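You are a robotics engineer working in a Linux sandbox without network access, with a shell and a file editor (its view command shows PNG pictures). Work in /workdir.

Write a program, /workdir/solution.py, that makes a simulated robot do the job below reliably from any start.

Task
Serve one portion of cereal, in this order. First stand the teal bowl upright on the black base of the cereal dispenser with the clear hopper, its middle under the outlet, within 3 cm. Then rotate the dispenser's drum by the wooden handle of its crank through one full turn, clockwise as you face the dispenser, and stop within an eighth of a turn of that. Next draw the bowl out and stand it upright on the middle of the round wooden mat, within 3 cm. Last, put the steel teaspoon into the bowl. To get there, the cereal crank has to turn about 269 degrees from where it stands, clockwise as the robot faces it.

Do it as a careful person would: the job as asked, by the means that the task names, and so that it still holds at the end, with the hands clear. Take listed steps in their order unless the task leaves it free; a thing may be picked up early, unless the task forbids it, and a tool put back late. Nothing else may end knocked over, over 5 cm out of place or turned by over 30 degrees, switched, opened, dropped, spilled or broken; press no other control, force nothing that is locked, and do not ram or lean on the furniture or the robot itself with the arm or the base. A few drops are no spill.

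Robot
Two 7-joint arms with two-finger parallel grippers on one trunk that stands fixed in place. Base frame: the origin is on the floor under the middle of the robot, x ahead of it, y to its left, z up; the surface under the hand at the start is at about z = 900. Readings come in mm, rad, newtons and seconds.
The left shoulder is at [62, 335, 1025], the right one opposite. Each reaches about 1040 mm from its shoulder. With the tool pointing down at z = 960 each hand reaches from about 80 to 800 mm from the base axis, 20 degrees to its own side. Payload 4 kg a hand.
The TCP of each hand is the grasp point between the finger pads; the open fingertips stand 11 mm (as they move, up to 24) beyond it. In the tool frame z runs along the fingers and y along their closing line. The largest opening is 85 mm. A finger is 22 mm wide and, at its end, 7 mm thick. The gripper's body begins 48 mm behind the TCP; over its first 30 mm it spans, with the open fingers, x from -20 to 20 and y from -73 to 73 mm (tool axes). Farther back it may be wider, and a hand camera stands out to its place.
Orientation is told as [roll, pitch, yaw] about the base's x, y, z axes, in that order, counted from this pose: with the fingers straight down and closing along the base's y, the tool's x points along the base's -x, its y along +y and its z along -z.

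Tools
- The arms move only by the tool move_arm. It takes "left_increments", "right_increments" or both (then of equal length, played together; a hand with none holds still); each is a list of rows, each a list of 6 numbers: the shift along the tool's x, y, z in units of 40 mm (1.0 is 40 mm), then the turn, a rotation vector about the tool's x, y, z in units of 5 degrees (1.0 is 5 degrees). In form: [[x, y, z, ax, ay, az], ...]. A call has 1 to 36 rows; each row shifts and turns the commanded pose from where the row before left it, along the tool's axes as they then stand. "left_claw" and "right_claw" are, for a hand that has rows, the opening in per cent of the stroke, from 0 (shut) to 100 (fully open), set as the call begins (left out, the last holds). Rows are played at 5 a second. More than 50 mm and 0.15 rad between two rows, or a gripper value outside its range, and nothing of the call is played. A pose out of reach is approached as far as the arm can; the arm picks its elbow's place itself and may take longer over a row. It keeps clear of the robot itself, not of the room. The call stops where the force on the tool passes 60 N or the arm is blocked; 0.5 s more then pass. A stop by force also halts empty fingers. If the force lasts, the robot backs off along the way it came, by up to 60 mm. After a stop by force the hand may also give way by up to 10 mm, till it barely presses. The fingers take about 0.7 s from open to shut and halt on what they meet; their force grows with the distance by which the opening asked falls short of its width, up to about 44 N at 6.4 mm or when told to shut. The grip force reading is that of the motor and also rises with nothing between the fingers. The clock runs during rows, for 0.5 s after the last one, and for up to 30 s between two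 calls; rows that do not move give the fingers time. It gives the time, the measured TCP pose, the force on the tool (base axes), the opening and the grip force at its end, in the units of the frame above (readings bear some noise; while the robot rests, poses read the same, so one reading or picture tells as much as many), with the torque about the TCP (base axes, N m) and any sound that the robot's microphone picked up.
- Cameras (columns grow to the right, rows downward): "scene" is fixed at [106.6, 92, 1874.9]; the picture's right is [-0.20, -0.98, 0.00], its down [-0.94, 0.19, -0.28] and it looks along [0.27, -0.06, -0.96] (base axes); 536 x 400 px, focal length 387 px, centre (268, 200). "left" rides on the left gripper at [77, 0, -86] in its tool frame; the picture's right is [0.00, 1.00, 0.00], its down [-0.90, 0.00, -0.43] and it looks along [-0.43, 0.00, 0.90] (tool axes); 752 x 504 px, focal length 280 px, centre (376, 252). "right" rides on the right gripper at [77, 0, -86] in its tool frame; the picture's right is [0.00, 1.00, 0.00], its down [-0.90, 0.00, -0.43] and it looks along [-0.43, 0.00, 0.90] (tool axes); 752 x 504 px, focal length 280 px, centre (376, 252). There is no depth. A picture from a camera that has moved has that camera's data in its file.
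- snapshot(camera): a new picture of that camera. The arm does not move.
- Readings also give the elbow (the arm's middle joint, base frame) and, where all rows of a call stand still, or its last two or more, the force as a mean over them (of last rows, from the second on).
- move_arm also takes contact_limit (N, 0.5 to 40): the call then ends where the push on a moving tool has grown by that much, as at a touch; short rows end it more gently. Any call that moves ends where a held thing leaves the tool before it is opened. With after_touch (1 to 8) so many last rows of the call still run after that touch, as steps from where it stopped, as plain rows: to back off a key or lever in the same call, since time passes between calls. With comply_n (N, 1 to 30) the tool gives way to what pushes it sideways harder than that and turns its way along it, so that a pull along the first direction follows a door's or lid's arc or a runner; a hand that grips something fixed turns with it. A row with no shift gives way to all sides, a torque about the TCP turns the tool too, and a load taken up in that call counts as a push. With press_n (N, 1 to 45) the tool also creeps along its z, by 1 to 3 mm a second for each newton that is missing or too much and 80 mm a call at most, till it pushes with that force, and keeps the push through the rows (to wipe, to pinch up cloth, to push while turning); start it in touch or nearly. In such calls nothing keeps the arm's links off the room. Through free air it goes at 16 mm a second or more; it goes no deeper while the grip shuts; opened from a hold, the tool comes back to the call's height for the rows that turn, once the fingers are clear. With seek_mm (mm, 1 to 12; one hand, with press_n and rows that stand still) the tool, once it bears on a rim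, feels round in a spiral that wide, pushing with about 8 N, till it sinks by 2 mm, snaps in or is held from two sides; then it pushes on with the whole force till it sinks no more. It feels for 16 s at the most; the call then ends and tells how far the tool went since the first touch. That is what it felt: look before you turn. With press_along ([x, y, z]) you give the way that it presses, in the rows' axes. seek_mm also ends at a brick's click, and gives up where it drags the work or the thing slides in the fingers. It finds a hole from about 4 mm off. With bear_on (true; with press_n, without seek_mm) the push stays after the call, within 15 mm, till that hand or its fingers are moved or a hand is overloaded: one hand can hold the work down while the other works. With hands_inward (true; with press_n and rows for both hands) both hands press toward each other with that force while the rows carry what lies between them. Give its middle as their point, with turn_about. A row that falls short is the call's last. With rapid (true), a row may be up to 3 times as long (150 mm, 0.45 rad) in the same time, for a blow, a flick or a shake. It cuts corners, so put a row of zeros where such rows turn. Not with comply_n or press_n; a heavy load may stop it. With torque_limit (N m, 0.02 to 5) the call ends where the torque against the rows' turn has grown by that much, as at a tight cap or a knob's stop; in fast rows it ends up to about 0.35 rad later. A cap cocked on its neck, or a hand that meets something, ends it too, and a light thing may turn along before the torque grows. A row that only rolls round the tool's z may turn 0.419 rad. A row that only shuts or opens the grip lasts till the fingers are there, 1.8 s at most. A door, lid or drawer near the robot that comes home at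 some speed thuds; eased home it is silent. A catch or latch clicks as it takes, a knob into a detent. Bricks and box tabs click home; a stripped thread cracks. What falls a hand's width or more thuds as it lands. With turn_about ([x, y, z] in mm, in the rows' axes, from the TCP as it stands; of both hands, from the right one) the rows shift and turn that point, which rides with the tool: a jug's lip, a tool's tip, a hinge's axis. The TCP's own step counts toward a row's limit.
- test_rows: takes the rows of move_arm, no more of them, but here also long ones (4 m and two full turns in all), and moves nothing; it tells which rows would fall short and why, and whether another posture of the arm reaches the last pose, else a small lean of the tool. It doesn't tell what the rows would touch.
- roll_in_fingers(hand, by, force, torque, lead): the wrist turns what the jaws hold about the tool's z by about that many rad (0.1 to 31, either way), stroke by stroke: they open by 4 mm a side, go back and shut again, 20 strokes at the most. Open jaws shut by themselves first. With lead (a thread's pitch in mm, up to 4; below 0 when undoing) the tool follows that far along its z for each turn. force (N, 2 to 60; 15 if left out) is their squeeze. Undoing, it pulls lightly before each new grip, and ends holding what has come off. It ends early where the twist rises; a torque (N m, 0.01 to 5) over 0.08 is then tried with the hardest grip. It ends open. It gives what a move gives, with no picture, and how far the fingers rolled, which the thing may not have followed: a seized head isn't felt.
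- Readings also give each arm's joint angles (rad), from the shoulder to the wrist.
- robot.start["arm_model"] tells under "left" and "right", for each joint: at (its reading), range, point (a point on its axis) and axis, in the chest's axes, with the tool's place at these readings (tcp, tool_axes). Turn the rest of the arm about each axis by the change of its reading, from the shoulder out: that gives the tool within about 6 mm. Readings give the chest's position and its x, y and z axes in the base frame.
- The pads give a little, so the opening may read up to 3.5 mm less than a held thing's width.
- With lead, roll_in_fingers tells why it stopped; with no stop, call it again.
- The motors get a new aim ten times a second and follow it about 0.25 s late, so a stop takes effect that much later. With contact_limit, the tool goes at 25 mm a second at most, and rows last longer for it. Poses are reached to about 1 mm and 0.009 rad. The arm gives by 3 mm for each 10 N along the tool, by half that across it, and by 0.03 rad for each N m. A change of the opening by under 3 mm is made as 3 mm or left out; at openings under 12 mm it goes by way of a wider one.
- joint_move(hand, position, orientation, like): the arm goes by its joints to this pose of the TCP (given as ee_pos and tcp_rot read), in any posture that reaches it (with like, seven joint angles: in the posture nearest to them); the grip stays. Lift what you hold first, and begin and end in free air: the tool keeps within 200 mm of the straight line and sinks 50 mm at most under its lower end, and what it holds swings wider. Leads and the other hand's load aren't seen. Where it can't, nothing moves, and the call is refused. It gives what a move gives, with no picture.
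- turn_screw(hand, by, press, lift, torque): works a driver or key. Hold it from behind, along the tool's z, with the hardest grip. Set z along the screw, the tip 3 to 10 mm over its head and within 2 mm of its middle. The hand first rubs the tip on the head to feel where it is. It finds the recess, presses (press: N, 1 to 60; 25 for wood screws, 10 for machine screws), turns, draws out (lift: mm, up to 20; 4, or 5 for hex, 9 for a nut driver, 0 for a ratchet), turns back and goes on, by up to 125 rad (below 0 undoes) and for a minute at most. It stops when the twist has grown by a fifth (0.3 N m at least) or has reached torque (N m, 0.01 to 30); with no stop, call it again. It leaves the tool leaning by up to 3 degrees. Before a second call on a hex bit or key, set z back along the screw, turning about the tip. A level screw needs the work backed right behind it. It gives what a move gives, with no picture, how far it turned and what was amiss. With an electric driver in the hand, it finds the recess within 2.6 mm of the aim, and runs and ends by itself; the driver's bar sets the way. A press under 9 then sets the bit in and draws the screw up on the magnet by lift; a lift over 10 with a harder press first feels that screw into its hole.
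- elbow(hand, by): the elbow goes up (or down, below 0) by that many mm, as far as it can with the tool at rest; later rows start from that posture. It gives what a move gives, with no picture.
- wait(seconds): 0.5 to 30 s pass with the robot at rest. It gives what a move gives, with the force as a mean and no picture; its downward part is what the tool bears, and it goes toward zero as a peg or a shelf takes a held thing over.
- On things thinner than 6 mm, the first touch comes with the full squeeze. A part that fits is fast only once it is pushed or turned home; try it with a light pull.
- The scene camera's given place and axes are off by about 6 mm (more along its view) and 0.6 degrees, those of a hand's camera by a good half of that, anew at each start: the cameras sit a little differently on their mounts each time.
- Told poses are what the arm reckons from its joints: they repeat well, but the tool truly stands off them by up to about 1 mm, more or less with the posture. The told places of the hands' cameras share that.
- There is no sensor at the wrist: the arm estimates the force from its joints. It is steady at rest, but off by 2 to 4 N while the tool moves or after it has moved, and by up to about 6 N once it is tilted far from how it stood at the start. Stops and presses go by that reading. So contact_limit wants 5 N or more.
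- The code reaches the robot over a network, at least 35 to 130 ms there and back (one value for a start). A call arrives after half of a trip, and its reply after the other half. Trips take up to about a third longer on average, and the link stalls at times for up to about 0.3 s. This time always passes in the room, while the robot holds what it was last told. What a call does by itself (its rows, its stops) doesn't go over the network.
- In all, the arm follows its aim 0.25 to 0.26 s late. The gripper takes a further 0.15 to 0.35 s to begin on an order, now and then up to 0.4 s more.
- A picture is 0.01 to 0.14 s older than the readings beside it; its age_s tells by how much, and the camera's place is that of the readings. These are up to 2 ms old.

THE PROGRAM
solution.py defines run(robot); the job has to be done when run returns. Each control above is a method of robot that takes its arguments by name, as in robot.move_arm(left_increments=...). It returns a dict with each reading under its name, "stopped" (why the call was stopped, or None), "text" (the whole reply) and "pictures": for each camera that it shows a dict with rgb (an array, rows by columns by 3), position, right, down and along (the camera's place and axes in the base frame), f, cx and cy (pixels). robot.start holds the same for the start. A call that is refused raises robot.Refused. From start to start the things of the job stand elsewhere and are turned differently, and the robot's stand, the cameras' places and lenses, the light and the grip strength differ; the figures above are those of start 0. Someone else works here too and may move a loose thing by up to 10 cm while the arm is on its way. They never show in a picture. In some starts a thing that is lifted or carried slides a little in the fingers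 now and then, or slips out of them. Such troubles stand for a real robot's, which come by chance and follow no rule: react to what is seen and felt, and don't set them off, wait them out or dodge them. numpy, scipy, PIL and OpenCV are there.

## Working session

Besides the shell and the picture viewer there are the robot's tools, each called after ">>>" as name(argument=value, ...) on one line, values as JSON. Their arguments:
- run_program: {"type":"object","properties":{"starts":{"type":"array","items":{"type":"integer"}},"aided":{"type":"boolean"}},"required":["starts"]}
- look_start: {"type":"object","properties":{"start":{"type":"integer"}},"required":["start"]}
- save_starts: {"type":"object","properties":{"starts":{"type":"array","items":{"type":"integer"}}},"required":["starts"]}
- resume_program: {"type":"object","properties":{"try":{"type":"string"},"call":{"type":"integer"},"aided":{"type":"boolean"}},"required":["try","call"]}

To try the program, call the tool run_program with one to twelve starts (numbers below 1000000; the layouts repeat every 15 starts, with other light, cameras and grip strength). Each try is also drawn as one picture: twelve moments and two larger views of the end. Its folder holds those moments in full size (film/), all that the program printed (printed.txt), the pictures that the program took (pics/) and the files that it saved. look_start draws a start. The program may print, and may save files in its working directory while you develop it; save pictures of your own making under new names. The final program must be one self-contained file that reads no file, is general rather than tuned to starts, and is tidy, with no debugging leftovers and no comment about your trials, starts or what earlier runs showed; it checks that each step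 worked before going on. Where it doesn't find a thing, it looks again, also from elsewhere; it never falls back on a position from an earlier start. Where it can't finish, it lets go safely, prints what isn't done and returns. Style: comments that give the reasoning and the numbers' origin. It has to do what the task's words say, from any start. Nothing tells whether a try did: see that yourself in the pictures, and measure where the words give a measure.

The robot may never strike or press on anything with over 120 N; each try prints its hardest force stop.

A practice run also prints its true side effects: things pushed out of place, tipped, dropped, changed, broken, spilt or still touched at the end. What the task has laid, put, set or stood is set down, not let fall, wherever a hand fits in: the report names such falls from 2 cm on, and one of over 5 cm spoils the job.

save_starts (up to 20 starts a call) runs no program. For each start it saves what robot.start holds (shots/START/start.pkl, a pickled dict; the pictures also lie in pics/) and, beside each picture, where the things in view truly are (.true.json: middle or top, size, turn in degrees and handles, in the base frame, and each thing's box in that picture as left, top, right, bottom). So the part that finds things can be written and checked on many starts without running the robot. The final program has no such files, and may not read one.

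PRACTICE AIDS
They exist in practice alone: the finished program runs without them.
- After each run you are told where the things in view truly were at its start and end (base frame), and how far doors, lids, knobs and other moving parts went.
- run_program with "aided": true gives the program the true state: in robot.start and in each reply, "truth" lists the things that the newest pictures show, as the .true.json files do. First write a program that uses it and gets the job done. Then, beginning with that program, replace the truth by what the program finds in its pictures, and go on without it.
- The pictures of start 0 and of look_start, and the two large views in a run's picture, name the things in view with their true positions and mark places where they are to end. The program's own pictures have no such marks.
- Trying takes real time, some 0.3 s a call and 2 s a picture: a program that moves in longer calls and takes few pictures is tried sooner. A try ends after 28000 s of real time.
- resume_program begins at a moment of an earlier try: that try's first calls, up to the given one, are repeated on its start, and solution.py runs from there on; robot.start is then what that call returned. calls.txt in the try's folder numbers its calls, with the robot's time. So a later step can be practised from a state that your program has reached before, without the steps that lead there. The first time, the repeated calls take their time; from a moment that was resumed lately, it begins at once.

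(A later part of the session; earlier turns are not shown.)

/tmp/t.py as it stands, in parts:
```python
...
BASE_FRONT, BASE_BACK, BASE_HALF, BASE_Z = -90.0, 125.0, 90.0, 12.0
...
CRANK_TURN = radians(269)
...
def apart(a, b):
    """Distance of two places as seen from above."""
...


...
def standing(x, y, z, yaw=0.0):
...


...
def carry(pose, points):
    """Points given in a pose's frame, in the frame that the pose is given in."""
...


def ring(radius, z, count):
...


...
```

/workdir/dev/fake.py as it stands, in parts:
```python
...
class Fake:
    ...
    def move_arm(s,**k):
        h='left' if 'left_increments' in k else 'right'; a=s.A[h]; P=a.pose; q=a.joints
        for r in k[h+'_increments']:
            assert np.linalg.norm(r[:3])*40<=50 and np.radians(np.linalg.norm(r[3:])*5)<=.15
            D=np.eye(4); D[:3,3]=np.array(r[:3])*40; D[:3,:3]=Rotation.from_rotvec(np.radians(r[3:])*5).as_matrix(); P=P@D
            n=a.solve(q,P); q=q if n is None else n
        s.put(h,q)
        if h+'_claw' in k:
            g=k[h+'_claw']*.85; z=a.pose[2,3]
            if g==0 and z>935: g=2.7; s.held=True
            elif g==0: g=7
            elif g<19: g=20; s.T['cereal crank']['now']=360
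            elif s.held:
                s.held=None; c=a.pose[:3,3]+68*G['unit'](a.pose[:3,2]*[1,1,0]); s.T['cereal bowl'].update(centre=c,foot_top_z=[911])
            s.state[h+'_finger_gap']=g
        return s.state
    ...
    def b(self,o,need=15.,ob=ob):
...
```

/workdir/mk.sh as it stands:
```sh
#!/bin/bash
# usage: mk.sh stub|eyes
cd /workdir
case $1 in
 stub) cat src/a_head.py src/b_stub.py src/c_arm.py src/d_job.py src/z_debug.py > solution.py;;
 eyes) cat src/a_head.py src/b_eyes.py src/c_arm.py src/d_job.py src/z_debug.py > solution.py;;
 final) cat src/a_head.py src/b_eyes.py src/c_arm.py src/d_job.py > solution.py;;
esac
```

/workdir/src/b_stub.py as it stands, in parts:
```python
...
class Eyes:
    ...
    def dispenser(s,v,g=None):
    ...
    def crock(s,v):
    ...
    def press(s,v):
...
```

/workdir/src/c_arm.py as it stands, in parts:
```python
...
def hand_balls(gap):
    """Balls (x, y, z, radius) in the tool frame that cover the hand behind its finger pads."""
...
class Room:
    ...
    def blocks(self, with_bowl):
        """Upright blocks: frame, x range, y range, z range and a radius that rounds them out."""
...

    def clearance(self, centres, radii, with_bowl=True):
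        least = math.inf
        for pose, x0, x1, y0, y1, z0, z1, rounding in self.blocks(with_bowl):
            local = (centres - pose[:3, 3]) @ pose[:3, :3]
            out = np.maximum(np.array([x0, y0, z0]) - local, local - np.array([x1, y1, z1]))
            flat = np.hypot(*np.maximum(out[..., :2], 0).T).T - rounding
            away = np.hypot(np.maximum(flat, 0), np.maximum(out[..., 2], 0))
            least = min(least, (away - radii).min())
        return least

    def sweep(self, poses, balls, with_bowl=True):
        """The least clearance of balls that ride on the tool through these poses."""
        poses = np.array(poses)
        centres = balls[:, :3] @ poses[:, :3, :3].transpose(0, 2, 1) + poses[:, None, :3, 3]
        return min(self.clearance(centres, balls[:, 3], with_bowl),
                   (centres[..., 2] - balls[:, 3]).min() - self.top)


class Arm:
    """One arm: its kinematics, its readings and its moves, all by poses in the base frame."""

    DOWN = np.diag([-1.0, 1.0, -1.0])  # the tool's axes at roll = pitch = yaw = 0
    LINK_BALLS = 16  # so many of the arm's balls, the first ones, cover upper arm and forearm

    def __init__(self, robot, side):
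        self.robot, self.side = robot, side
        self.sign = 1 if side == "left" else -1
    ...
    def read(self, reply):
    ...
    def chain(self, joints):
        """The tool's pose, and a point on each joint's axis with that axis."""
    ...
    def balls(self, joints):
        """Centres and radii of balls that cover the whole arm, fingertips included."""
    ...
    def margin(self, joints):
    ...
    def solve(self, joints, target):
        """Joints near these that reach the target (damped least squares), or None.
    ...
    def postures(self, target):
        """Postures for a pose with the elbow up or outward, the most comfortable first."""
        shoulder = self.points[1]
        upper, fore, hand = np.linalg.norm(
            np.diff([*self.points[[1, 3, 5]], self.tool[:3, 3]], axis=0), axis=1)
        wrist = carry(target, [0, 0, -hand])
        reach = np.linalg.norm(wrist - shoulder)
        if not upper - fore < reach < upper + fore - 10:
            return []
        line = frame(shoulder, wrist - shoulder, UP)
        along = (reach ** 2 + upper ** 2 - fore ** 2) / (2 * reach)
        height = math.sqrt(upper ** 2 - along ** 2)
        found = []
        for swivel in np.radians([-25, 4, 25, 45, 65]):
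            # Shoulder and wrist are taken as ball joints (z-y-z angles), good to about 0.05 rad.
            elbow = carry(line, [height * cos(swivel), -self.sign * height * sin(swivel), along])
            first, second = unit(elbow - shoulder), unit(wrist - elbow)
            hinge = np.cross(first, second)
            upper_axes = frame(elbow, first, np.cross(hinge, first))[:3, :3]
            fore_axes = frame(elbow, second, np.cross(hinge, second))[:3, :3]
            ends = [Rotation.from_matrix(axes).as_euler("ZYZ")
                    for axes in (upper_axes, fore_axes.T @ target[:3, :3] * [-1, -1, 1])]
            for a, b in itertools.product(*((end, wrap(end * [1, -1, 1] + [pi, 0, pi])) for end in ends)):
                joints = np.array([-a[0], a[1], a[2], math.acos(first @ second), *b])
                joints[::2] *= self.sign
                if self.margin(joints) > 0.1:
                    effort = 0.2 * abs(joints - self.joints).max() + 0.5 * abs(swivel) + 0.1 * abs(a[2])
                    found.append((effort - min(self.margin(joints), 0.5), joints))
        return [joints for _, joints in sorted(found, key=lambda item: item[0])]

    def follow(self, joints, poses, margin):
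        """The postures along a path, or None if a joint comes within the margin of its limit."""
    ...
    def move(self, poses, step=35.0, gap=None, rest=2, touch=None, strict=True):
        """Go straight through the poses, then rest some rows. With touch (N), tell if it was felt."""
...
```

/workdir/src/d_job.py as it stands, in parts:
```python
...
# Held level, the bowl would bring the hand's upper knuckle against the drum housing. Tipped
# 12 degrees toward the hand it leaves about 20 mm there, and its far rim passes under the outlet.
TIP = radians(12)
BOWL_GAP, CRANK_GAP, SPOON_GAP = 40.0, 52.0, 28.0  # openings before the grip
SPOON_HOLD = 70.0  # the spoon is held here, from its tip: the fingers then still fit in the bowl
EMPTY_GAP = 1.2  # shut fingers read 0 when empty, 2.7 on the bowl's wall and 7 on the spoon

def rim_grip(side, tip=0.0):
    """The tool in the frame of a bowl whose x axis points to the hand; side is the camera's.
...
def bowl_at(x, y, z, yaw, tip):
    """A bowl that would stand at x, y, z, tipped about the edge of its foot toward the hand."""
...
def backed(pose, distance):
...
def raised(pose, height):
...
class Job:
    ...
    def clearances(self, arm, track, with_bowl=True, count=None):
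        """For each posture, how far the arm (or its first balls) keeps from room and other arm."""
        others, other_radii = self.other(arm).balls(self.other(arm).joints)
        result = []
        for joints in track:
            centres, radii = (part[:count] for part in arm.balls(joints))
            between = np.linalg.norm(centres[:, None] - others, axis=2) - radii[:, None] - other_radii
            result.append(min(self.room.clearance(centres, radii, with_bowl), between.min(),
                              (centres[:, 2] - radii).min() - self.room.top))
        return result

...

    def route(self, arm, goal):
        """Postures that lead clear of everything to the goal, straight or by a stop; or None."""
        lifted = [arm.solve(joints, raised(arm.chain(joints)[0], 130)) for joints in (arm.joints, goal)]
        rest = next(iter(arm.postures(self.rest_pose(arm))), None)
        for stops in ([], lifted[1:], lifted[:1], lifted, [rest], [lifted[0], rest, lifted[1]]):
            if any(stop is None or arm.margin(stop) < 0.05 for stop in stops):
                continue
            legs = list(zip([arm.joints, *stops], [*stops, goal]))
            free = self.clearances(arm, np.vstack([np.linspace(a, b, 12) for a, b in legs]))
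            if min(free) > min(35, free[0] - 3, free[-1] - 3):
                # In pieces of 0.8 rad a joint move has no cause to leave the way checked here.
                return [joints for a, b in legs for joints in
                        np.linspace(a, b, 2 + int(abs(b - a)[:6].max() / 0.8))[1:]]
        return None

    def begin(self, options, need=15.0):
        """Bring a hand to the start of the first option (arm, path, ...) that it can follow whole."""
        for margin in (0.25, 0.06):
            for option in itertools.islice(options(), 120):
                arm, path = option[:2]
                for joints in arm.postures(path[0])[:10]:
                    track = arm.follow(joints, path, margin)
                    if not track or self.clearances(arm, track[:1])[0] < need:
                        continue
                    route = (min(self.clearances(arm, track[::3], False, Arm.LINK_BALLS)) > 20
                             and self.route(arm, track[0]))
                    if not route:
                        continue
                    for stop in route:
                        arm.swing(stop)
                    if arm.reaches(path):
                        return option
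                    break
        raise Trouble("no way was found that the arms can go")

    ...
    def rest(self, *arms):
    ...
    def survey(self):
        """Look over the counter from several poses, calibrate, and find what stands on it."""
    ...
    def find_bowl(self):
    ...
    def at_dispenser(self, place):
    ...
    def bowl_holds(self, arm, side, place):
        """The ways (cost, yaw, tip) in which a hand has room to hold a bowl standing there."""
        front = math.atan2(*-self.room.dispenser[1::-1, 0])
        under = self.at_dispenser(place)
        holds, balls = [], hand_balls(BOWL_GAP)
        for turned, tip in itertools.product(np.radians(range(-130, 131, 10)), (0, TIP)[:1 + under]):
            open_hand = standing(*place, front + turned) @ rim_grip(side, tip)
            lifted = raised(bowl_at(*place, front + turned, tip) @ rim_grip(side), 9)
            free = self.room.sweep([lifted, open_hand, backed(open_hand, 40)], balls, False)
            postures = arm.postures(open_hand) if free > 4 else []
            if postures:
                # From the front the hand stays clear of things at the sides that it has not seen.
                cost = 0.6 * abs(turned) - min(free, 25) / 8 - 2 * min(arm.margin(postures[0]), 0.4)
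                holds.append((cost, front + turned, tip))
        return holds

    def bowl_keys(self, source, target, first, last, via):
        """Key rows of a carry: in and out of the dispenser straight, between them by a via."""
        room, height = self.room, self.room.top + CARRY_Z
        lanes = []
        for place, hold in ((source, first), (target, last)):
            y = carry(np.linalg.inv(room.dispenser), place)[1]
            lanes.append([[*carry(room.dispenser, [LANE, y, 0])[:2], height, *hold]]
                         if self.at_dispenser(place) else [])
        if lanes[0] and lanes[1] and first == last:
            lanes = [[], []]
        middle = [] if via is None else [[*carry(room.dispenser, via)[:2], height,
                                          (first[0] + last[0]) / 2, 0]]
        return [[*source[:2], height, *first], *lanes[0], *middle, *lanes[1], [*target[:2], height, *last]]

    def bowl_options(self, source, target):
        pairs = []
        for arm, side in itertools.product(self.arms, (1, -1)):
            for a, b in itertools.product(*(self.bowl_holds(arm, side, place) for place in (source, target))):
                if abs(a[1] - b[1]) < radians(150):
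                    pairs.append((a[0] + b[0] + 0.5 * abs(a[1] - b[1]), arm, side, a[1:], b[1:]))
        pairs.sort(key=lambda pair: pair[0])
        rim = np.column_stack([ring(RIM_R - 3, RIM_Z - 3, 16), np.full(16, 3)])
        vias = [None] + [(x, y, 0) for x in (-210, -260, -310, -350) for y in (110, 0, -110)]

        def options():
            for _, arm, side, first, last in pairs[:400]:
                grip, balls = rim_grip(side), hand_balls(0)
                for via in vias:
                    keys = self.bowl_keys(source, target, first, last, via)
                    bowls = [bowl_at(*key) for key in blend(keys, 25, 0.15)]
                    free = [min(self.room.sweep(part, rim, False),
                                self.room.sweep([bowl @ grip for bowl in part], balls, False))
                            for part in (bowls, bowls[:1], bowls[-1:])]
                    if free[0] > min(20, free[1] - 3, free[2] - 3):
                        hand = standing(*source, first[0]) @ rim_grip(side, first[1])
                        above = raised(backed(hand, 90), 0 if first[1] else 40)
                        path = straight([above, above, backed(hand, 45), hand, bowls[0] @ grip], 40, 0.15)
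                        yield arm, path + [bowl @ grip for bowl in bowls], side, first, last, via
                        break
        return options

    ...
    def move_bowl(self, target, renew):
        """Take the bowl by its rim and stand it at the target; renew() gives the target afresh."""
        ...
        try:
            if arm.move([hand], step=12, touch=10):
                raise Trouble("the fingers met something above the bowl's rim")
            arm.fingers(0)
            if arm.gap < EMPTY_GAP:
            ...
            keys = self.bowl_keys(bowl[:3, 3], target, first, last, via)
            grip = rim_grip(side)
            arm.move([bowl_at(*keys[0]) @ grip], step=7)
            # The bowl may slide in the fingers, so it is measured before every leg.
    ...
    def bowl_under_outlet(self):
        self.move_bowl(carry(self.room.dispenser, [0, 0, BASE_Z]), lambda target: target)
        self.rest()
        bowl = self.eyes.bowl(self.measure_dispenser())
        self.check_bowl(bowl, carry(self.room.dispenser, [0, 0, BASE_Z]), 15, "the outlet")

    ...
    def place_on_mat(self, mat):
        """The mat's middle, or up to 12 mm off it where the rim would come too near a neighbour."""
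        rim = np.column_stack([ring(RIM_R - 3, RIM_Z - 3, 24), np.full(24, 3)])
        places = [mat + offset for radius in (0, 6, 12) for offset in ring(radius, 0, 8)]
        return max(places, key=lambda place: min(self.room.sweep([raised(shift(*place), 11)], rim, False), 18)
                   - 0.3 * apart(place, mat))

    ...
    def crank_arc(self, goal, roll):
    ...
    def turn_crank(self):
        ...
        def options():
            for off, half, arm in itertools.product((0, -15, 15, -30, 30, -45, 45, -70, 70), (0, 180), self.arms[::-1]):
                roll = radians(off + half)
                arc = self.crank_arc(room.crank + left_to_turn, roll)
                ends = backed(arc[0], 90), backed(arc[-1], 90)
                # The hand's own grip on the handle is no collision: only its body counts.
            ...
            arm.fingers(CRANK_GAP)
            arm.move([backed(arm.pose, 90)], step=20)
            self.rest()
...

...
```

```bash
cd /workdir; sed -i 's/for swivel in np.radians(\[-25, 4, 25, 45, 65\])/for swivel in np.radians([4, -20, 25, -45, 50])/' src/c_arm.py; ./mk.sh stub; cat > dev/dbg2.py <<'E'
import sys; N=sys.argv[1:]; sys.argv=sys.argv[:1]
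exec(open('/workdir/dev/fake.py').read()); globals().update({k:v for k,v in G.items() if not k.startswith('__')})
j=Job(Fake(0)); j.survey(); room=j.room; j.rest(); arm=j.arms[1]
arc=j.crank_arc(room.crank+CRANK_TURN,0); p=backed(arc[0],90)
q=arm.postures(p)[0]; print(arm.joints.round(2),q.round(2), arm.points[[1,3,5]])
for x in np.linspace(arm.joints,q,12):
    print(arm.chain(x)[0][:3,3].round(),arm.chain(x)[1][5].round(),np.round(j.clearances(arm,[x])), room.clearance(*arm.balls(x)).round())
t=time.time(); j.clearances(arm,[q]*100); print((time.time()-t)*10,'ms')
t=time.time(); [arm.chain(q) for _ in range(100)]; print((time.time()-t)*10,'ms')
t=time.time(); [arm.postures(p) for _ in range(100)]; print((time.time()-t)*10,'ms')
for n in (6,7):
    j=Job(Fake(n)); j.survey(); room=j.room; j.find_bowl(); tg=carry(room.dispenser,[0,0,12])
    for arm in j.arms:
        for side in (1,-1):
            for pl in (room.bowl,tg):
                print(n,arm.side,side,[(round(c,1),round(np.degrees(y)%360),round(np.degrees(t))) for c,y,t in j.bowl_holds(arm,side,pl)])
    print(len(list(itertools.islice(j.bowl_options(room.bowl,tg)(),120))))
E
python3 dev/dbg2.py | sed 's/np.float64//g' | cut -c1-420
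```

```text
[-0.29 -0.34  0.06  1.38 -0.29  1.77  2.26] [ 1.35  0.63 -0.12  2.24  1.71  1.6   1.83] [[  63.3 -334.5 1024.8]
 [ 112.5 -299.5 1441.2]
 [ 359.9 -110.2 1483.6]]
[ 300. -330. 1300.] [ 181. -385. 1580.] [75.] 138.0
[ 305. -344. 1241.] [ 246. -370. 1544.] [75.] 104.0
[ 308. -358. 1193.] [ 301. -337. 1501.] [63.] 63.0
[ 312. -371. 1156.] [ 341. -289. 1454.] [37.] 37.0
[ 324. -381. 1133.] [ 362. -233. 1403.] [19.] 19.0
[ 346. -382. 1122.] [ 365. -173. 1349.] [8.] 8.0
[ 378. -369. 1119.] [ 349. -116. 1296.] [-8.] -8.0
[ 413. -334. 1119.] [ 317.  -67. 1243.] [-16.] -16.0
[ 444. -275. 1118.] [ 272.  -29. 1192.] [-17.] -17.0
[ 460. -195. 1110.] [ 218.   -5. 1144.] [19.] 19.0
[ 452. -100. 1093.] [ 160.    4. 1101.] [69.] 69.0
[ 413.   -3. 1063.] [ 103.   -3. 1063.] [51.] 51.0
0.47326087951660156 ms
0.1580524444580078 ms
1.5534281730651855 ms
6 left 1 [((-2.6), 45, 0), ((-2.8), 55, 0), ((-3.2), 65, 0), ((-3.1), 75, 0), ((-3.4), 85, 0), ((-3.4), 95, 0), ((-3.6), 105, 0), ((-3.7), 115, 0), ((-3.8), 125, 0), ((-3.9), 135, 0), ((-3.8), 145, 0), ((-3.7), 155, 0), ((-3.6), 165, 0), ((-3.5), 175, 0), ((-3.4), 185, 0), ((-3.3), 195, 0), ((-3.2), 205, 0), ((-3.1), 215, 0), ((-3.0), 225, 0), ((-2.9), 235, 0), ((-2.7), 245, 0), ((-2.3), 255, 0)]
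6 left 1 []
6 left -1 [((-2.7), 45, 0), ((-3.1), 55, 0), ((-3.2), 65, 0), ((-3.3), 75, 0), ((-3.4), 85, 0), ((-3.5), 95, 0), ((-3.6), 105, 0), ((-3.7), 115, 0), ((-3.8), 125, 0), ((-3.9), 135, 0), ((-3.8), 145, 0), ((-3.7), 155, 0), ((-3.5), 165, 0), ((-3.5), 175, 0), ((-3.4), 185, 0), ((-3.3), 195, 0), ((-3.2), 205, 0), ((-3.1), 215, 0), ((-2.5), 225, 0), ((-2.6), 235, 0), ((-2.7), 245, 0), ((-2.3), 255, 0)]
6 left -1 []
6 right 1 [((-3.4), 115, 0), ((-3.6), 125, 0), ((-3.5), 135, 0), ((-3.8), 145, 0), ((-3.7), 155, 0), ((-3.6), 165, 0), ((-3.5), 175, 0), ((-3.4), 185, 0), ((-3.2), 195, 0), ((-3.2), 205, 0), ((-3.1), 215, 0), ((-3.0), 225, 0), ((-2.9), 235, 0), ((-2.8), 245, 0), ((-2.7), 255, 0)]
6 right 1 []
6 right -1 [((-3.4), 115, 0), ((-3.8), 125, 0), ((-3.9), 135, 0), ((-3.8), 145, 0), ((-3.7), 155, 0), ((-3.6), 165, 0), ((-3.5), 175, 0), ((-3.4), 185, 0), ((-3.3), 195, 0), ((-3.2), 205, 0), ((-3.1), 215, 0), ((-3.0), 225, 0), ((-2.9), 235, 0), ((-2.8), 245, 0), ((-2.5), 255, 0), ((-1.5), 265, 0)]
6 right -1 []
0
7 left 1 [((-1.5), 50, 0), ((-2.5), 60, 0), ((-2.7), 70, 0), ((-2.9), 80, 0), ((-3.0), 90, 0), ((-2.9), 100, 0), ((-2.9), 110, 0), ((-2.9), 120, 0), ((-3.0), 130, 0), ((-3.1), 140, 0), ((-3.2), 150, 0), ((-3.4), 160, 0), ((-3.7), 170, 0), ((-3.9), 180, 0), ((-3.8), 190, 0), ((-3.7), 200, 0), ((-3.6), 210, 0), ((-3.5), 220, 0), ((-3.4), 230, 0), ((-3.3), 240, 0), ((-3.2), 250, 0), ((-3.1), 260, 0), ((-3.0), 270, 0), (
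7 left 1 []
7 left -1 [((-1.1), 50, 0), ((-1.9), 60, 0), ((-2.8), 70, 0), ((-2.9), 80, 0), ((-3.0), 90, 0), ((-2.9), 100, 0), ((-2.9), 110, 0), ((-2.9), 120, 0), ((-3.0), 130, 0), ((-3.1), 140, 0), ((-3.2), 150, 0), ((-3.4), 160, 0), ((-3.7), 170, 0), ((-3.9), 180, 0), ((-3.8), 190, 0), ((-3.6), 200, 0), ((-3.6), 210, 0), ((-3.5), 220, 0), ((-3.4), 230, 0), ((-3.3), 240, 0), ((-3.2), 250, 0), ((-3.1), 260, 0), ((-3.0), 270, 0), 
7 left -1 []
7 right 1 [((-2.4), 80, 0), ((-2.6), 90, 0), ((-2.9), 100, 0), ((-3.2), 110, 0), ((-3.3), 120, 0), ((-3.4), 130, 0), ((-3.5), 140, 0), ((-3.6), 150, 0), ((-3.7), 160, 0), ((-3.8), 170, 0), ((-3.9), 180, 0), ((-3.8), 190, 0), ((-3.7), 200, 0), ((-3.6), 210, 0), ((-3.4), 220, 0), ((-2.9), 230, 0), ((-3.2), 240, 0), ((-3.1), 250, 0), ((-3.1), 260, 0), ((-3.0), 270, 0), ((-2.9), 280, 0), ((-2.8), 290, 0), ((-2.7), 300, 0
7 right 1 []
7 right -1 [((-2.4), 80, 0), ((-2.6), 90, 0), ((-2.9), 100, 0), ((-3.2), 110, 0), ((-3.3), 120, 0), ((-3.4), 130, 0), ((-3.5), 140, 0), ((-3.6), 150, 0), ((-3.7), 160, 0), ((-3.8), 170, 0), ((-3.9), 180, 0), ((-3.8), 190, 0), ((-3.7), 200, 0), ((-3.6), 210, 0), ((-3.4), 220, 0), ((-3.3), 230, 0), ((-3.2), 240, 0), ((-3.1), 250, 0), ((-3.1), 260, 0), ((-3.0), 270, 0), ((-2.9), 280, 0), ((-2.7), 290, 0), ((-2.6), 300, 
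7 right -1 []
0
```

```bash
cd /workdir; cat > dev/dbg2.py <<'E'
import sys; N=sys.argv[1:]; sys.argv=sys.argv[:1]
exec(open('/workdir/dev/fake.py').read()); globals().update({k:v for k,v in G.items() if not k.startswith('__')})
for n in (7,):
    j=Job(Fake(n)); j.survey(); room=j.room; j.find_bowl(); place=carry(room.dispenser,[0,0,12]); balls=hand_balls(40)
    for side in (1,-1):
      for tip in (0,12,20,25):
        out=[]
        for turned in range(-90,91,15):
            y=pi+radians(turned); t=radians(tip)
            oh=standing(*place,y)@rim_grip(side,t); li=raised(bowl_at(*place,y,t)@rim_grip(side),9)
            f=[room.sweep([p],balls,False) for p in (li,oh,backed(oh,40))]
            k=np.argmin([room.sweep([li],b[None],False) for b in balls])
            out.append('%d:%.0f/%.0f[%d]%s'%(turned,f[0],f[1],k,''.join(a.side[0] for a in j.arms if a.postures(oh))))
        print(side,tip,*out)
print(list(enumerate(balls.tolist())))
E
python3 dev/dbg2.py | sed 's/np.float64//g' | cut -c1-720; ls runs/002_start3/pics | head -50
```

```text
1 0 -90:-8/-6[9]l -75:-9/-8[9]lr -60:-14/-10[9]lr -45:-14/-11[9]lr -30:-14/-10[9]lr -15:-11/-11[10]lr 0:-21/-24[2]lr 15:-29/-37[2]lr 30:-18/-18[0]r 45:-14/-13[9]r 60:-14/-10[9]r 75:-9/-8[9]r 90:-8/-6[9]r
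1 12 -90:-4/5[15]l -75:2/6[15]lr -60:8/-0[9]lr -45:4/-5[9]lr -30:8/-0[9]lr -15:2/-6[10]lr 0:-5/-7[11]lr 15:-15/-16[11]lr 30:-10/-7[10]r 45:4/-5[9]r 60:8/-0[9]r 75:-11/-5[7]r 90:-41/-36[7]r
1 20 -90:-15/-4[2]l -75:-13/-1[2]lr -60:-4/9[0]lr -45:10/6[0]lr -30:23/9[9]lr -15:16/4[9]lr 0:4/-2[10]lr 15:-11/-11[10]lr 30:-1/-8[10]r 45:18/6[9]r 60:16/9[17]r 75:-30/-23[7]r 90:-41/-41[6]r
1 25 -90:-29/-15[2]l -75:-29/-12[2]lr -60:-18/-0[0]lr -45:-0/12[0]lr -30:23/16[13]lr -15:26/8[9]lr 0:5/2[10]lr 15:-6/-11[10]lr 30:6/-3[10]r 45:17/12[13]r 60:5/16[17]r 75:-37/-31[7]r 90:-41/-41[5]r
-1 0 -90:-8/-6[14]l -75:-9/-8[14]lr -60:-14/-10[14]lr -45:-14/-11[14]lr -30:-14/-10[14]lr -15:-17/-17[0]lr 0:-21/-24[2]lr 15:-29/-37[2]lr 30:-18/-18[16]r 45:-14/-11[14]r 60:-14/-10[14]r 75:-9/-8[14]r 90:-8/-6[14]r
-1 12 -90:-4/5[10]l -75:2/6[10]lr -60:6/-0[1]lr -45:4/-5[14]lr -30:8/-0[14]lr -15:2/-6[15]lr 0:-5/-7[16]lr 15:-15/-16[16]lr 30:-10/-7[15]r 45:4/-5[14]r 60:8/-0[14]r 75:-11/-5[7]r 90:-41/-36[7]r
-1 20 -90:-15/-4[2]l -75:-13/-2[2]lr -60:-13/-5[1]lr -45:-12/-2[1]lr -30:2/9[1]lr -15:16/4[14]lr 0:4/-2[15]lr 15:-11/-11[15]lr 30:-1/-8[15]r 45:18/6[14]r 60:23/9[14]r 75:-30/-23[7]r 90:-41/-41[6]r
-1 25 -90:-29/-15[2]l -75:-29/-12[2]lr -60:-24/-14[1]lr -45:-24/-11[1]lr -30:-6/5[1]lr -15:26/8[14]lr 0:5/2[15]lr 15:-6/-11[15]lr 30:6/-3[15]r 45:17/12[8]r 60:23/16[8]r 75:-37/-31[7]r 90:-41/-41[5]r
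[(0, [-43.0, 0.0, -105.0, 26.0]), (1, [82.0, 0.0, -103.0, 27.0]), (2, [0.0, 0.0, -118.0, 41.0]), (3, [0.0, 0.0, -150.0, 41.0]), (4, [0.0, 0.0, -182.0, 41.0]), (5, [0.0, 0.0, -214.0, 41.0]), (6, [0.0, 0.0, -246.0, 41.0]), (7, [0.0, 0.0, -278.0, 41.0]), (8, [0.0, -33.0, -22.0, 16.0]), (9, [0.0, -49.0, -46.0, 14.0]), (10, [0.0, -58.44444444444444, -70.0, 11.0]), (11, [0.0, -22.0, -78.0, 22.0]), (12, [62.0, -24.0, -158.0, 27.0]), (13, [0.0, 33.0, -22.0, 16.0]), (14, [0.0, 49.0, -46.0, 14.0]), (15, [0.0, 58.44444444444444, -70.0, 11.0]), (16, [0.0, 22.0, -78.0, 22.0]), (17, [62.0, 24.0, -158.0, 27.0])]
000_left.json
000_left.png
000_right.json
000_right.png
000_scene.json
000_scene.png
005_right.json
005_right.png
016_scene.json
016_scene.png
```

View /workdir/runs/004_start13/film.png

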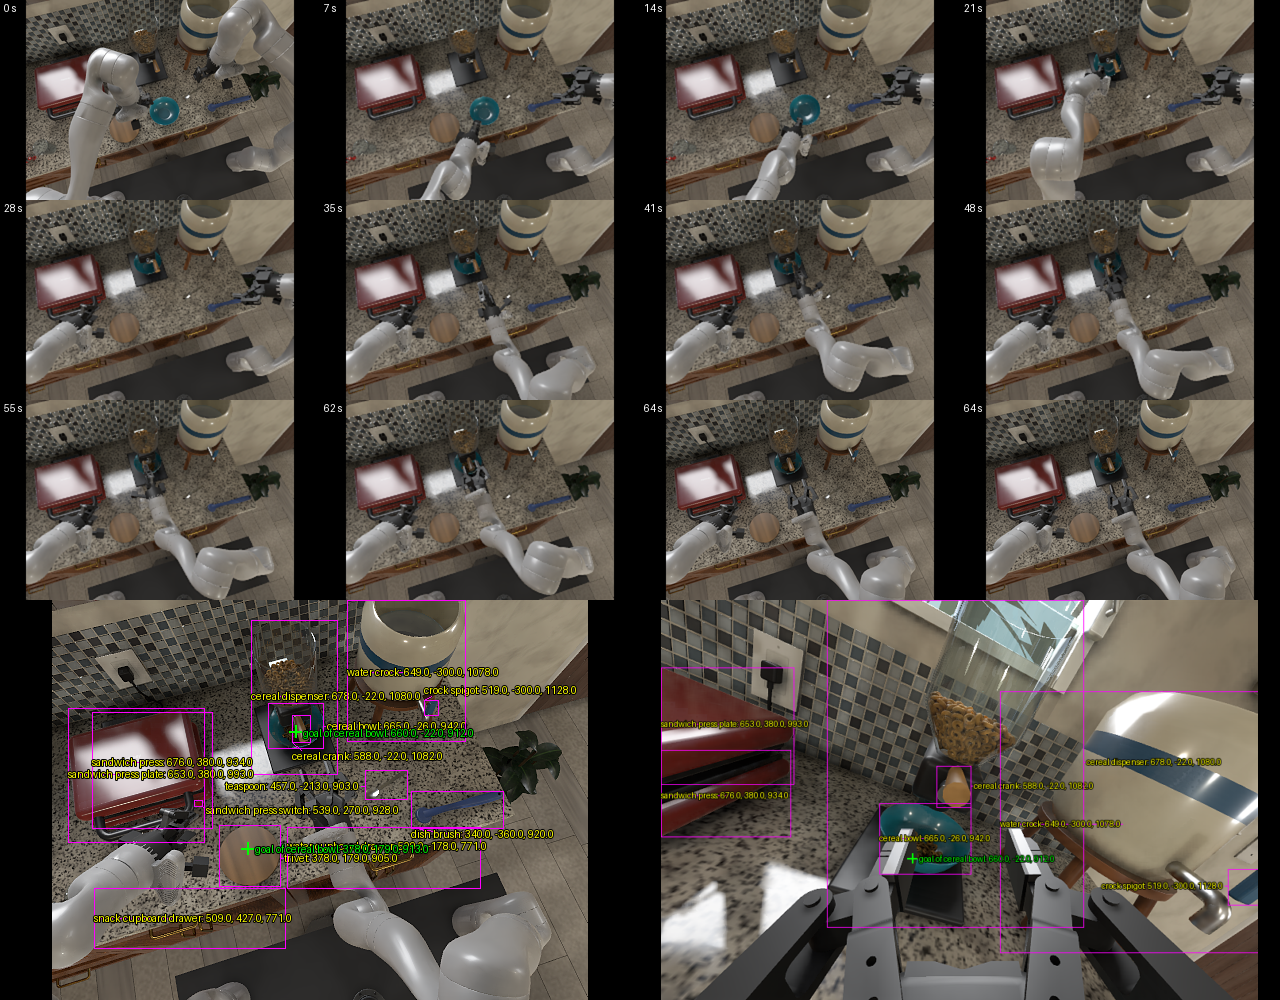

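```bash
cd /workdir; python3 - <<'E'
s=open('src/d_job.py').read()
old=s[s.index("    def route(self"):s.index("    def begin(self")]
new='''    def route(self, arm, goal):
        """Postures that lead clear of everything to the goal, straight or by stops; or None."""
        need = min(35, *np.array(self.clearances(arm, [arm.joints, goal])) - 3)

        def clear(a, b):
            track = np.linspace(a, b, 3 + int(abs(b - a).max() / 0.15))
            return all(self.clearances(arm, [joints])[0] > need for joints in track)

        def stops():
            yield []
            lifted = [arm.solve(joints, raised(arm.chain(joints)[0], 130)) for joints in (arm.joints, goal)]
            yield from (lifted[1:], lifted[:1], lifted)
            # Failing that, the shortest of many detours to the sides of the straight way.
            spread = np.random.default_rng(0).normal(0, 0.6, (120, 7))
            for stop in sorted((arm.joints + goal) / 2 + spread, key=lambda stop: (
                    np.linalg.norm(stop - arm.joints) + np.linalg.norm(stop - goal))):
                yield [stop]

        for between in stops():
            legs = list(zip([arm.joints, *between], [*between, goal]))
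            if (all(stop is not None and arm.margin(stop) > 0.1 for stop in between)
                    and all(clear(a, b) for a, b in legs)):
                # In pieces of 0.8 rad a joint move has no cause to leave the way checked here.
                return [joints for a, b in legs for joints in
                        np.linspace(a, b, 2 + int(abs(b - a)[:6].max() / 0.8))[1:]]
        return None

'''
s=s.replace(old,new)
s=s.replace('''# 12 degrees toward the hand it leaves about 20 mm there, and its far rim passes under the outlet.
TIP = radians(12)
BOWL_GAP, CRANK_GAP, SPOON_GAP = 40.0, 52.0, 28.0''','''# 16 degrees toward the hand it leaves some 15 mm there, and its far rim 10 mm under the outlet.
TIP = radians(16)
BOWL_GAP, CRANK_GAP, SPOON_GAP = 30.0, 52.0, 28.0''')
s=s.replace("itertools.product((0, -15, 15, -30, 30, -45, 45, -70, 70), (0, 180), self.arms[::-1])","itertools.product((0, -20, 20, -40, 40, -65, 65, 90), (0, 180), self.arms[::-1])")
s=s.replace("ends = backed(arc[0], 90), backed(arc[-1], 90)","ends = backed(arc[0], 70), backed(arc[-1], 70)").replace("arm.move([backed(arm.pose, 90)], step=20)","arm.move([backed(arm.pose, 70)], step=20)")
open('src/d_job.py','w').write(s)
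E
./mk.sh stub; (timeout 560 python3 dev/fake.py 0 1 2 3 4 5 6 7 8 9 10 11 12 13 14) 2>&1 | sed 's/np.float64//g' | grep -v "^The"
```

```text
== 0
    left [1, [-280.0, 0.0], [-280.0, 16.0], None] 2.2s
Trying to stand the bowl under the outlet: the bowl stands 15 mm from the outlet and leans 0 degrees.
Not done: stand the bowl under the outlet; turn the crank; stand the bowl on the mat; put the spoon into the bowl
   3.0 s 48 swings
== 1
    left [1, [-290.0, 0.0], [-290.0, 16.0], None] 9.1s
Trying to stand the bowl under the outlet: the bowl stands 16 mm from the outlet and leans 0 degrees.
Not done: stand the bowl under the outlet; turn the crank; stand the bowl on the mat; put the spoon into the bowl
   9.9 s 44 swings
== 2
    left [-1, [-180.0, 0.0], [-280.0, 16.0], (-210, 0, 0)] 2.6s
Trying to stand the bowl under the outlet: the bowl stands 15 mm from the outlet and leans 0 degrees.
Not done: stand the bowl under the outlet; turn the crank; stand the bowl on the mat; put the spoon into the bowl
   3.4 s 47 swings
== 3
    left [-1, [-180.0, 0.0], [-270.0, 16.0], None] 2.8s
Trying to stand the bowl under the outlet: the bowl stands 16 mm from the outlet and leans 0 degrees.
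Not done: stand the bowl under the outlet; turn the crank; stand the bowl on the mat; put the spoon into the bowl
   3.5 s 47 swings
== 4
Trying to stand the bowl under the outlet: no way was found that the arms can go.
Not done: stand the bowl under the outlet; turn the crank; stand the bowl on the mat; put the spoon into the bowl
   7.4 s 28 swings
== 5
    left [1, [-280.0, 0.0], [-280.0, 16.0], (-210, 0, 0)] 3.8s
Trying to stand the bowl under the outlet: the bowl stands 15 mm from the outlet and leans 0 degrees.
Not done: stand the bowl under the outlet; turn the crank; stand the bowl on the mat; put the spoon into the bowl
   4.5 s 37 swings
== 6
Trying to stand the bowl under the outlet: no way was found that the arms can go.
Not done: stand the bowl under the outlet; turn the crank; stand the bowl on the mat; put the spoon into the bowl
   3.7 s 23 swings
== 7
    left [-1, [-180.0, 0.0], [-210.0, 16.0], None] 0.1s
Trying to stand the bowl under the outlet: the bowl stands 16 mm from the outlet and leans 0 degrees.
Not done: stand the bowl under the outlet; turn the crank; stand the bowl on the mat; put the spoon into the bowl
   0.9 s 52 swings
== 8
    left [-1, [-190.0, 0.0], [-290.0, 16.0], None] 9.2s
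Trying to stand the bowl under the outlet: the bowl stands 16 mm from the outlet and leans 0 degrees.
Not done: stand the bowl under the outlet; turn the crank; stand the bowl on the mat; put the spoon into the bowl
   10.0 s 49 swings
== 9
    left [-1, [-190.0, 0.0], [-280.0, 16.0], None] 2.4s
Trying to stand the bowl under the outlet: the bowl stands 15 mm from the outlet and leans 0 degrees.
Not done: stand the bowl under the outlet; turn the crank; stand the bowl on the mat; put the spoon into the bowl
   3.1 s 48 swings
== 10
    right [1, [-180.0, 0.0], [-110.0, 16.0], None] 6.6s
Trying to stand the bowl under the outlet: the bowl stands 16 mm from the outlet and leans 0 degrees.
Not done: stand the bowl under the outlet; turn the crank; stand the bowl on the mat; put the spoon into the bowl
   7.3 s 36 swings
== 11
Trying to stand the bowl under the outlet: no way was found that the arms can go.
Not done: stand the bowl under the outlet; turn the crank; stand the bowl on the mat; put the spoon into the bowl
   26.9 s 26 swings
== 12
Trying to stand the bowl under the outlet: no way was found that the arms can go.
Not done: stand the bowl under the outlet; turn the crank; stand the bowl on the mat; put the spoon into the bowl
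   16.2 s 27 swings
== 13
    left [-1, [-250.0, 0.0], [-290.0, 16.0], None] 8.5s
Trying to stand the bowl under the outlet: the bowl stands 16 mm from the outlet and leans 0 degrees.
Not done: stand the bowl under the outlet; turn the crank; stand the bowl on the mat; put the spoon into the bowl
   9.3 s 46 swings
== 14
Trying to stand the bowl under the outlet: no way was found that the arms can go.
Not done: stand the bowl under the outlet; turn the crank; stand the bowl on the mat; put the spoon into the bowl
   15.5 s 19 swings
```

```bash
cd /workdir; cat > dev/dbg2.py <<'E'
import sys; N=sys.argv[1:]; sys.argv=sys.argv[:1]
exec(open('/workdir/dev/fake.py').read()); globals().update({k:v for k,v in G.items() if not k.startswith('__')})
for n in map(int,N):
    j=Job(Fake(n)); j.survey(); room=j.room; j.find_bowl(); place=carry(room.dispenser,[0,0,12]); balls=hand_balls(30); front=math.atan2(*-room.dispenser[1::-1,0])
    print('==',n,room.bowl,place,'crock',carry(np.linalg.inv(room.dispenser),room.crock[:3,3]).round(),'press',carry(np.linalg.inv(room.dispenser),room.press[:3,3]).round())
    for side in (1,-1):
      for tip in (16,):
        out=[]
        for turned in range(-90,91,10):
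            y=front+radians(turned); t=radians(tip)
            oh=standing(*place,y)@rim_grip(side,t); li=raised(bowl_at(*place,y,t)@rim_grip(side),9)
            f=[room.sweep([p],balls,False) for p in (li,oh,backed(oh,40))]
            out.append('%d:%.0f%s'%(turned,min(f),''.join(a.side[0] for a in j.arms if a.postures(oh))))
        print(side,tip,*out)
    from collections import Counter; C=Counter()
    for o in itertools.islice(j.bowl_options(room.bowl,place)(),120):
        arm,path=o[:2]; why='noposture'
        for q in arm.postures(path[0])[:10]:
            t=arm.follow(q,path,-1)
            if not t: why+='x'; continue
            t=np.array(t); m=np.minimum(t-arm.limits[:,0],arm.limits[:,1]-t).min(0)
            if m.min()<.06: why+=str(m.argmin()+1); continue
            why+='c' if j.clearances(arm,t[:1])[0]<15 else 'l' if min(j.clearances(arm,t[::3],False,16))<20 else 'r' if not j.route(arm,t[0]) else 'OK'
        C[arm.side,o[2],round(np.degrees(o[4][0]-front)),why[9:]]+=1
    print(C.most_common(8),sum(C.values()))
E
python3 dev/dbg2.py 4 6 11 14| sed 's/np.float64//g' | cut -c1-720
```

```text
== 4 [432. -82. 900.] [710. -84. 912.] crock [  20. -366.    0.] press [ -7. 314.   0.]
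1 16 -90:-13l -80:-11l -70:-11l -60:-9l -50:3lr -40:3lr -30:6lr -20:4lr -10:0lr 0:-4lr 10:-14lr 20:-14lr 30:-11lr 40:1r 50:3r 60:6r 70:2r 80:-40r 90:-41r
-1 16 -90:-13l -80:-11l -70:-11l -60:-9l -50:-4lr -40:-4lr -30:2lr -20:4lr -10:0lr 0:-4lr 10:-14lr 20:-14lr 30:-11lr 40:1r 50:3r 60:6r 70:2r 80:-40r 90:-41r
[] 0
== 6 [576.  21. 900.] [ 783. -151.  912.] crock [  19. -247.    0.] press [ -8. 433.   0.]
1 16 -90:15 -80:14 -70:11 -60:6 -50:3 -40:3 -30:6l -20:4l -10:0lr 0:-4lr 10:-14lr 20:-14lr 30:-11lr 40:-19lr 50:-27lr 60:-27r 70:-41r 80:-41r 90:-41r
-1 16 -90:15 -80:14 -70:11 -60:6 -50:3 -40:3 -30:6l -20:4l -10:0lr 0:-4lr 10:-14lr 20:-14lr 30:-11lr 40:1lr 50:-11lr 60:-26r 70:-41r 80:-41r 90:-41r
[] 0
== 11 [ 501. -120.  900.] [ 710. -158.  912.] crock [  20. -292.    0.] press [ -7. 388.   0.]
1 16 -90:15l -80:14l -70:11lr -60:6lr -50:3lr -40:3lr -30:6lr -20:4lr -10:0lr 0:-4lr 10:-14lr 20:-14lr 30:-11r 40:1r 50:-10r 60:-27r 70:-34r 80:-41r 90:-41r
-1 16 -90:15l -80:14l -70:11lr -60:6lr -50:3lr -40:3lr -30:6lr -20:4lr -10:0lr 0:-4lr 10:-14lr 20:-14lr 30:-11r 40:1r 50:3r 60:4r 70:-34r 80:-41r 90:-41r
[(('right', -1, 60, '7777l7l7lx'), 1), (('right', -1, 60, '777ll77l7l'), 1), (('right', -1, 60, '777771ll7l'), 1), (('right', -1, 60, '77l771ll77'), 1), (('right', -1, 60, '777ll7l7ll'), 1), (('right', -1, 60, '777ll7l71l'), 1), (('right', -1, 60, '7777l71l15'), 1), (('right', -1, 60, '77l7ll1ll7'), 1)] 21
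== 14 [513.  53. 900.] [760. -53. 912.] crock [  20. -247.    0.] press [ -7. 433.   0.]
1 16 -90:15 -80:14l -70:11l -60:6l -50:3l -40:3lr -30:6lr -20:4lr -10:0lr 0:-4lr 10:-14lr 20:-14lr 30:-11lr 40:-19r 50:-27r 60:-27r 70:-41r 80:-41r 90:-41r
-1 16 -90:15 -80:14l -70:11l -60:6l -50:3l -40:3lr -30:6lr -20:4lr -10:0lr 0:-4lr 10:-14lr 20:-14lr 30:-11lr 40:1r 50:-10r 60:-26r 70:-41r 80:-41r 90:-41r
[] 0
```

```bash
cd /workdir; python3 - <<'E'
s=open('src/d_job.py').read()
old=s[s.index("        holds, balls = [], hand_balls(BOWL_GAP)"):s.index("    def bowl_keys(")]
new='''        holds, balls = [], hand_balls(BOWL_GAP)
        tip = TIP if under else 0.0
        for turned in np.radians(range(-60, 61, 10) if under else range(-140, 141, 20)):
            open_hand = standing(*place, front + turned) @ rim_grip(side, tip)
            lifted = raised(bowl_at(*place, front + turned, tip) @ rim_grip(side), 9)
            free = self.room.sweep([lifted, open_hand, backed(open_hand, 40)], balls, False)
            postures = arm.postures(open_hand) if free > 0 else []
            if postures:
                # From the front the hand stays clear of things at the sides that it has not seen.
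                cost = 0.6 * abs(turned) - min(free, 20) / 6 - 2 * min(arm.margin(postures[0]), 0.4)
                holds.append((cost, front + turned, tip))
        return holds

'''
s=s.replace(old,new)
old=s[s.index("                    free = [min(self.room.sweep(part"):s.index("                        hand = standing(*source, first[0])")]
new='''                    if self.passable(bowls, grip):
'''
s=s.replace(old,new)
s=s.replace('''        rim = np.column_stack([ring(RIM_R - 3, RIM_Z - 3, 16), np.full(16, 3)])
        vias''','''        vias''').replace("grip, balls = rim_grip(side), hand_balls(0)\n                for via","grip = rim_grip(side)\n                for via")
s=s.replace('''    def bowl_options(self, source, target):''','''    def passable(self, bowls, grip):
        """Whether bowl and hand keep 20 mm from everything; less near the ends and the dispenser."""
        free = np.minimum(self.room.along(bowls, RIM_BALLS, False),
                          self.room.along([bowl @ grip for bowl in bowls], hand_balls(0), False))
        for bowl, room in zip(bowls, free):
            need = min(min(free[end], 10) - 3 + apart(bowl[:3, 3], bowls[end][:3, 3]) / 5 for end in (0, -1))
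            if room < min(need, 2 if self.at_dispenser(bowl[:3, 3]) else 20):
                return False
        return True

    def bowl_options(self, source, target):''')
s=s.replace('''        rim = np.column_stack([ring(RIM_R - 3, RIM_Z - 3, 24), np.full(24, 3)])
''','').replace("11)], rim, False)","11)], RIM_BALLS, False)")
s=s.replace('''EMPTY_GAP = 1.2''','''RIM_BALLS = np.column_stack([ring(RIM_R - 3, RIM_Z - 3, 24), np.full(24, 3)])
EMPTY_GAP = 1.2''')
s=s.replace('''        self.move_bowl(carry(self.room.dispenser, [0, 0, BASE_Z]), lambda target: target)''','''        # 6 mm toward the front, a fifth of what is allowed, leave the hand that much more room.
        self.move_bowl(carry(self.room.dispenser, [-6, 0, BASE_Z]), lambda target: target)''').replace('[0, 0, BASE_Z]), 15, "the outlet")','[0, 0, BASE_Z]), 20, "the outlet")')
open('src/d_job.py','w').write(s)
s=open('src/c_arm.py').read()
old=s[s.index("    def clearance(self"):s.index("class Arm:")]
new='''    def clearance(self, centres, radii, with_bowl=True):
        """The least clearance of a set of balls, or of each of several sets."""
        least = centres[..., 2] - self.top
        for pose, x0, x1, y0, y1, z0, z1, rounding in self.blocks(with_bowl):
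            local = (centres - pose[:3, 3]) @ pose[:3, :3]
            out = np.maximum(np.maximum([x0, y0, z0] - local, local - [x1, y1, z1]), 0)
            flat = np.maximum(np.hypot(out[..., 0], out[..., 1]) - rounding, 0)
            least = np.minimum(least, np.hypot(flat, out[..., 2]))
        return (least - radii).min(-1)

    def along(self, poses, balls, with_bowl=True):
        """For each pose, the clearance of balls (x, y, z, radius) that ride on it."""
        poses = np.array(poses)
        centres = balls[:, :3] @ poses[:, :3, :3].transpose(0, 2, 1) + poses[:, None, :3, 3]
        return self.clearance(centres, balls[:, 3], with_bowl)

    def sweep(self, poses, balls, with_bowl=True):
        return self.along(poses, balls, with_bowl).min()


'''
s=s.replace(old,new); open('src/c_arm.py','w').write(s)
s=open('src/d_job.py').read()
s=s.replace('''            result.append(min(self.room.clearance(centres, radii, with_bowl), between.min(),
                              (centres[:, 2] - radii).min() - self.room.top))''','''            result.append(min(self.room.clearance(centres, radii, with_bowl), between.min()))''')
open('src/d_job.py','w').write(s)
s=open('dev/fake.py').read()
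s=s.replace("c=a.pose[:3,3]+68*G['unit'](a.pose[:3,2]*[1,1,0])","c=a.pose[:3,3]+(83 if a.pose[2,2]>-.85 else 69)*G['unit'](a.pose[:3,2]*[1,1,0])")
open('dev/fake.py','w').write(s)
E
./mk.sh stub; (timeout 560 python3 dev/fake.py 0 1 2 3 4 5 6 7 8 9 10 11 12 13 14) 2>&1 | sed 's/np.float64//g' | grep -v "^The"
```

```text
== 0
    right [-1, [-180.0, 0.0], [-210.0, 16.0], None] 0.0s
    right [0.0] 0.1s
    right [-1, [-210.0, 16.0], [-180.0, 0.0], None] 0.4s
    left [((0.0), (1.0)), 62.0] 1.6s
Done.
   4.0 s 85 swings
== 1
    right [-1, [-200.0, 0.0], [-210.0, 16.0], None] 0.2s
    left [-65.0] 1.0s
    right [-1, [-210.0, 16.0], [-180.0, 0.0], None] 0.3s
    left [((0.0), (1.0)), -179.0] 0.1s
Done.
   3.6 s 69 swings
== 2
    left [1, [-180.0, 0.0], [-210.0, 16.0], None] 0.0s
    left [-65.0] 0.9s
    right [1, [-210.0, 16.0], [-180.0, 0.0], (-350, 110, 0)] 0.3s
Trying to stand the bowl on the mat: no way was found that the arms can go.
Not done: stand the bowl on the mat; put the spoon into the bowl
   3.8 s 71 swings
== 3
    left [1, [-180.0, 0.0], [-210.0, 16.0], None] 0.0s
    left [-65.0] 0.9s
    right [1, [-210.0, 16.0], [-180.0, 0.0], None] 0.3s
    right [((0.0), (-1.0)), -20.0] 0.0s
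Done.
   2.7 s 87 swings
== 4
    left [1, [-180.0, 0.0], [-210.0, 16.0], None] 0.0s
    left [-65.0] 1.0s
    right [1, [-210.0, 16.0], [-180.0, 0.0], None] 0.3s
Trying to put the spoon into the bowl: no way was found that the arms can go.
Not done: put the spoon into the bowl
   2.7 s 77 swings
== 5
    right [-1, [-200.0, 0.0], [-210.0, 16.0], None] 0.2s
    left [-65.0] 0.9s
    right [-1, [-210.0, 16.0], [-160.0, 0.0], (-310, 110, 0)] 1.1s
    left [((12.0), (1.0)), -122.0] 4.4s
Done.
   8.2 s 68 swings
== 6
    left [-1, [135.0, 0.0], [105.0, 16.0], None] 0.0s
    right [0.0] 0.1s
    left [-1, [105.0, 16.0], [135.0, 0.0], None] 0.0s
Trying to put the spoon into the bowl: no way was found that the arms can go.
Not done: put the spoon into the bowl
   9.7 s 59 swings
== 7
    left [1, [-180.0, 0.0], [-210.0, 16.0], None] 0.1s
    left [-65.0] 0.8s
    right [1, [-210.0, 16.0], [-180.0, 0.0], (-310, 110, 0)] 0.3s
    left [((0.0), (1.0)), -101.0] 0.0s
Done.
   2.9 s 89 swings
== 8
    left [1, [-180.0, 0.0], [-210.0, 16.0], None] 0.0s
    left [-65.0] 0.8s
    right [-1, [-210.0, 16.0], [-180.0, 0.0], None] 0.1s
    right [((0.0), (1.0)), 174.0] 0.0s
Done.
   2.8 s 85 swings
== 9
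    left [1, [-180.0, 0.0], [-210.0, 16.0], None] 0.0s
    left [-65.0] 0.9s
    right [-1, [-210.0, 16.0], [-180.0, 0.0], None] 0.1s
    right [((0.0), (1.0)), -211.0] 0.1s
Done.
   2.8 s 84 swings
== 10
    left [1, [-180.0, 0.0], [-210.0, 16.0], None] 0.0s
    left [-65.0] 0.9s
    right [1, [-210.0, 16.0], [-180.0, 0.0], (-310, 110, 0)] 0.5s
    right [((12.0), (1.0)), 56.0] 4.9s
Done.
   8.0 s 67 swings
== 11
    left [1, [-180.0, 0.0], [-210.0, 16.0], None] 0.0s
    left [-65.0] 0.8s
    right [1, [-210.0, 16.0], [-180.0, 0.0], None] 0.3s
    left [((0.0), (1.0)), 91.0] 0.1s
Done.
   3.0 s 85 swings
== 12
    left [1, [-180.0, 0.0], [-210.0, 16.0], None] 0.0s
    left [-65.0] 0.8s
    left [1, [-210.0, 16.0], [-180.0, 0.0], None] 0.0s
    right [((0.0), (1.0)), 22.0] 0.3s
Done.
   2.7 s 77 swings
== 13
    left [1, [-180.0, 0.0], [-210.0, 16.0], None] 0.0s
    left [-65.0] 1.0s
    right [1, [-210.0, 16.0], [-180.0, 0.0], None] 0.3s
    right [((0.0), (-1.0)), -53.0] 0.1s
Done.
   2.9 s 87 swings
== 14
    left [1, [-180.0, 0.0], [-210.0, 16.0], None] 0.0s
    right [0.0] 0.1s
    right [-1, [-150.0, 16.0], [-160.0, 0.0], None] 0.4s
    right [((24.0), (1.0)), 7.0] 2.0s
Done.
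   3.7 s 71 swings
```

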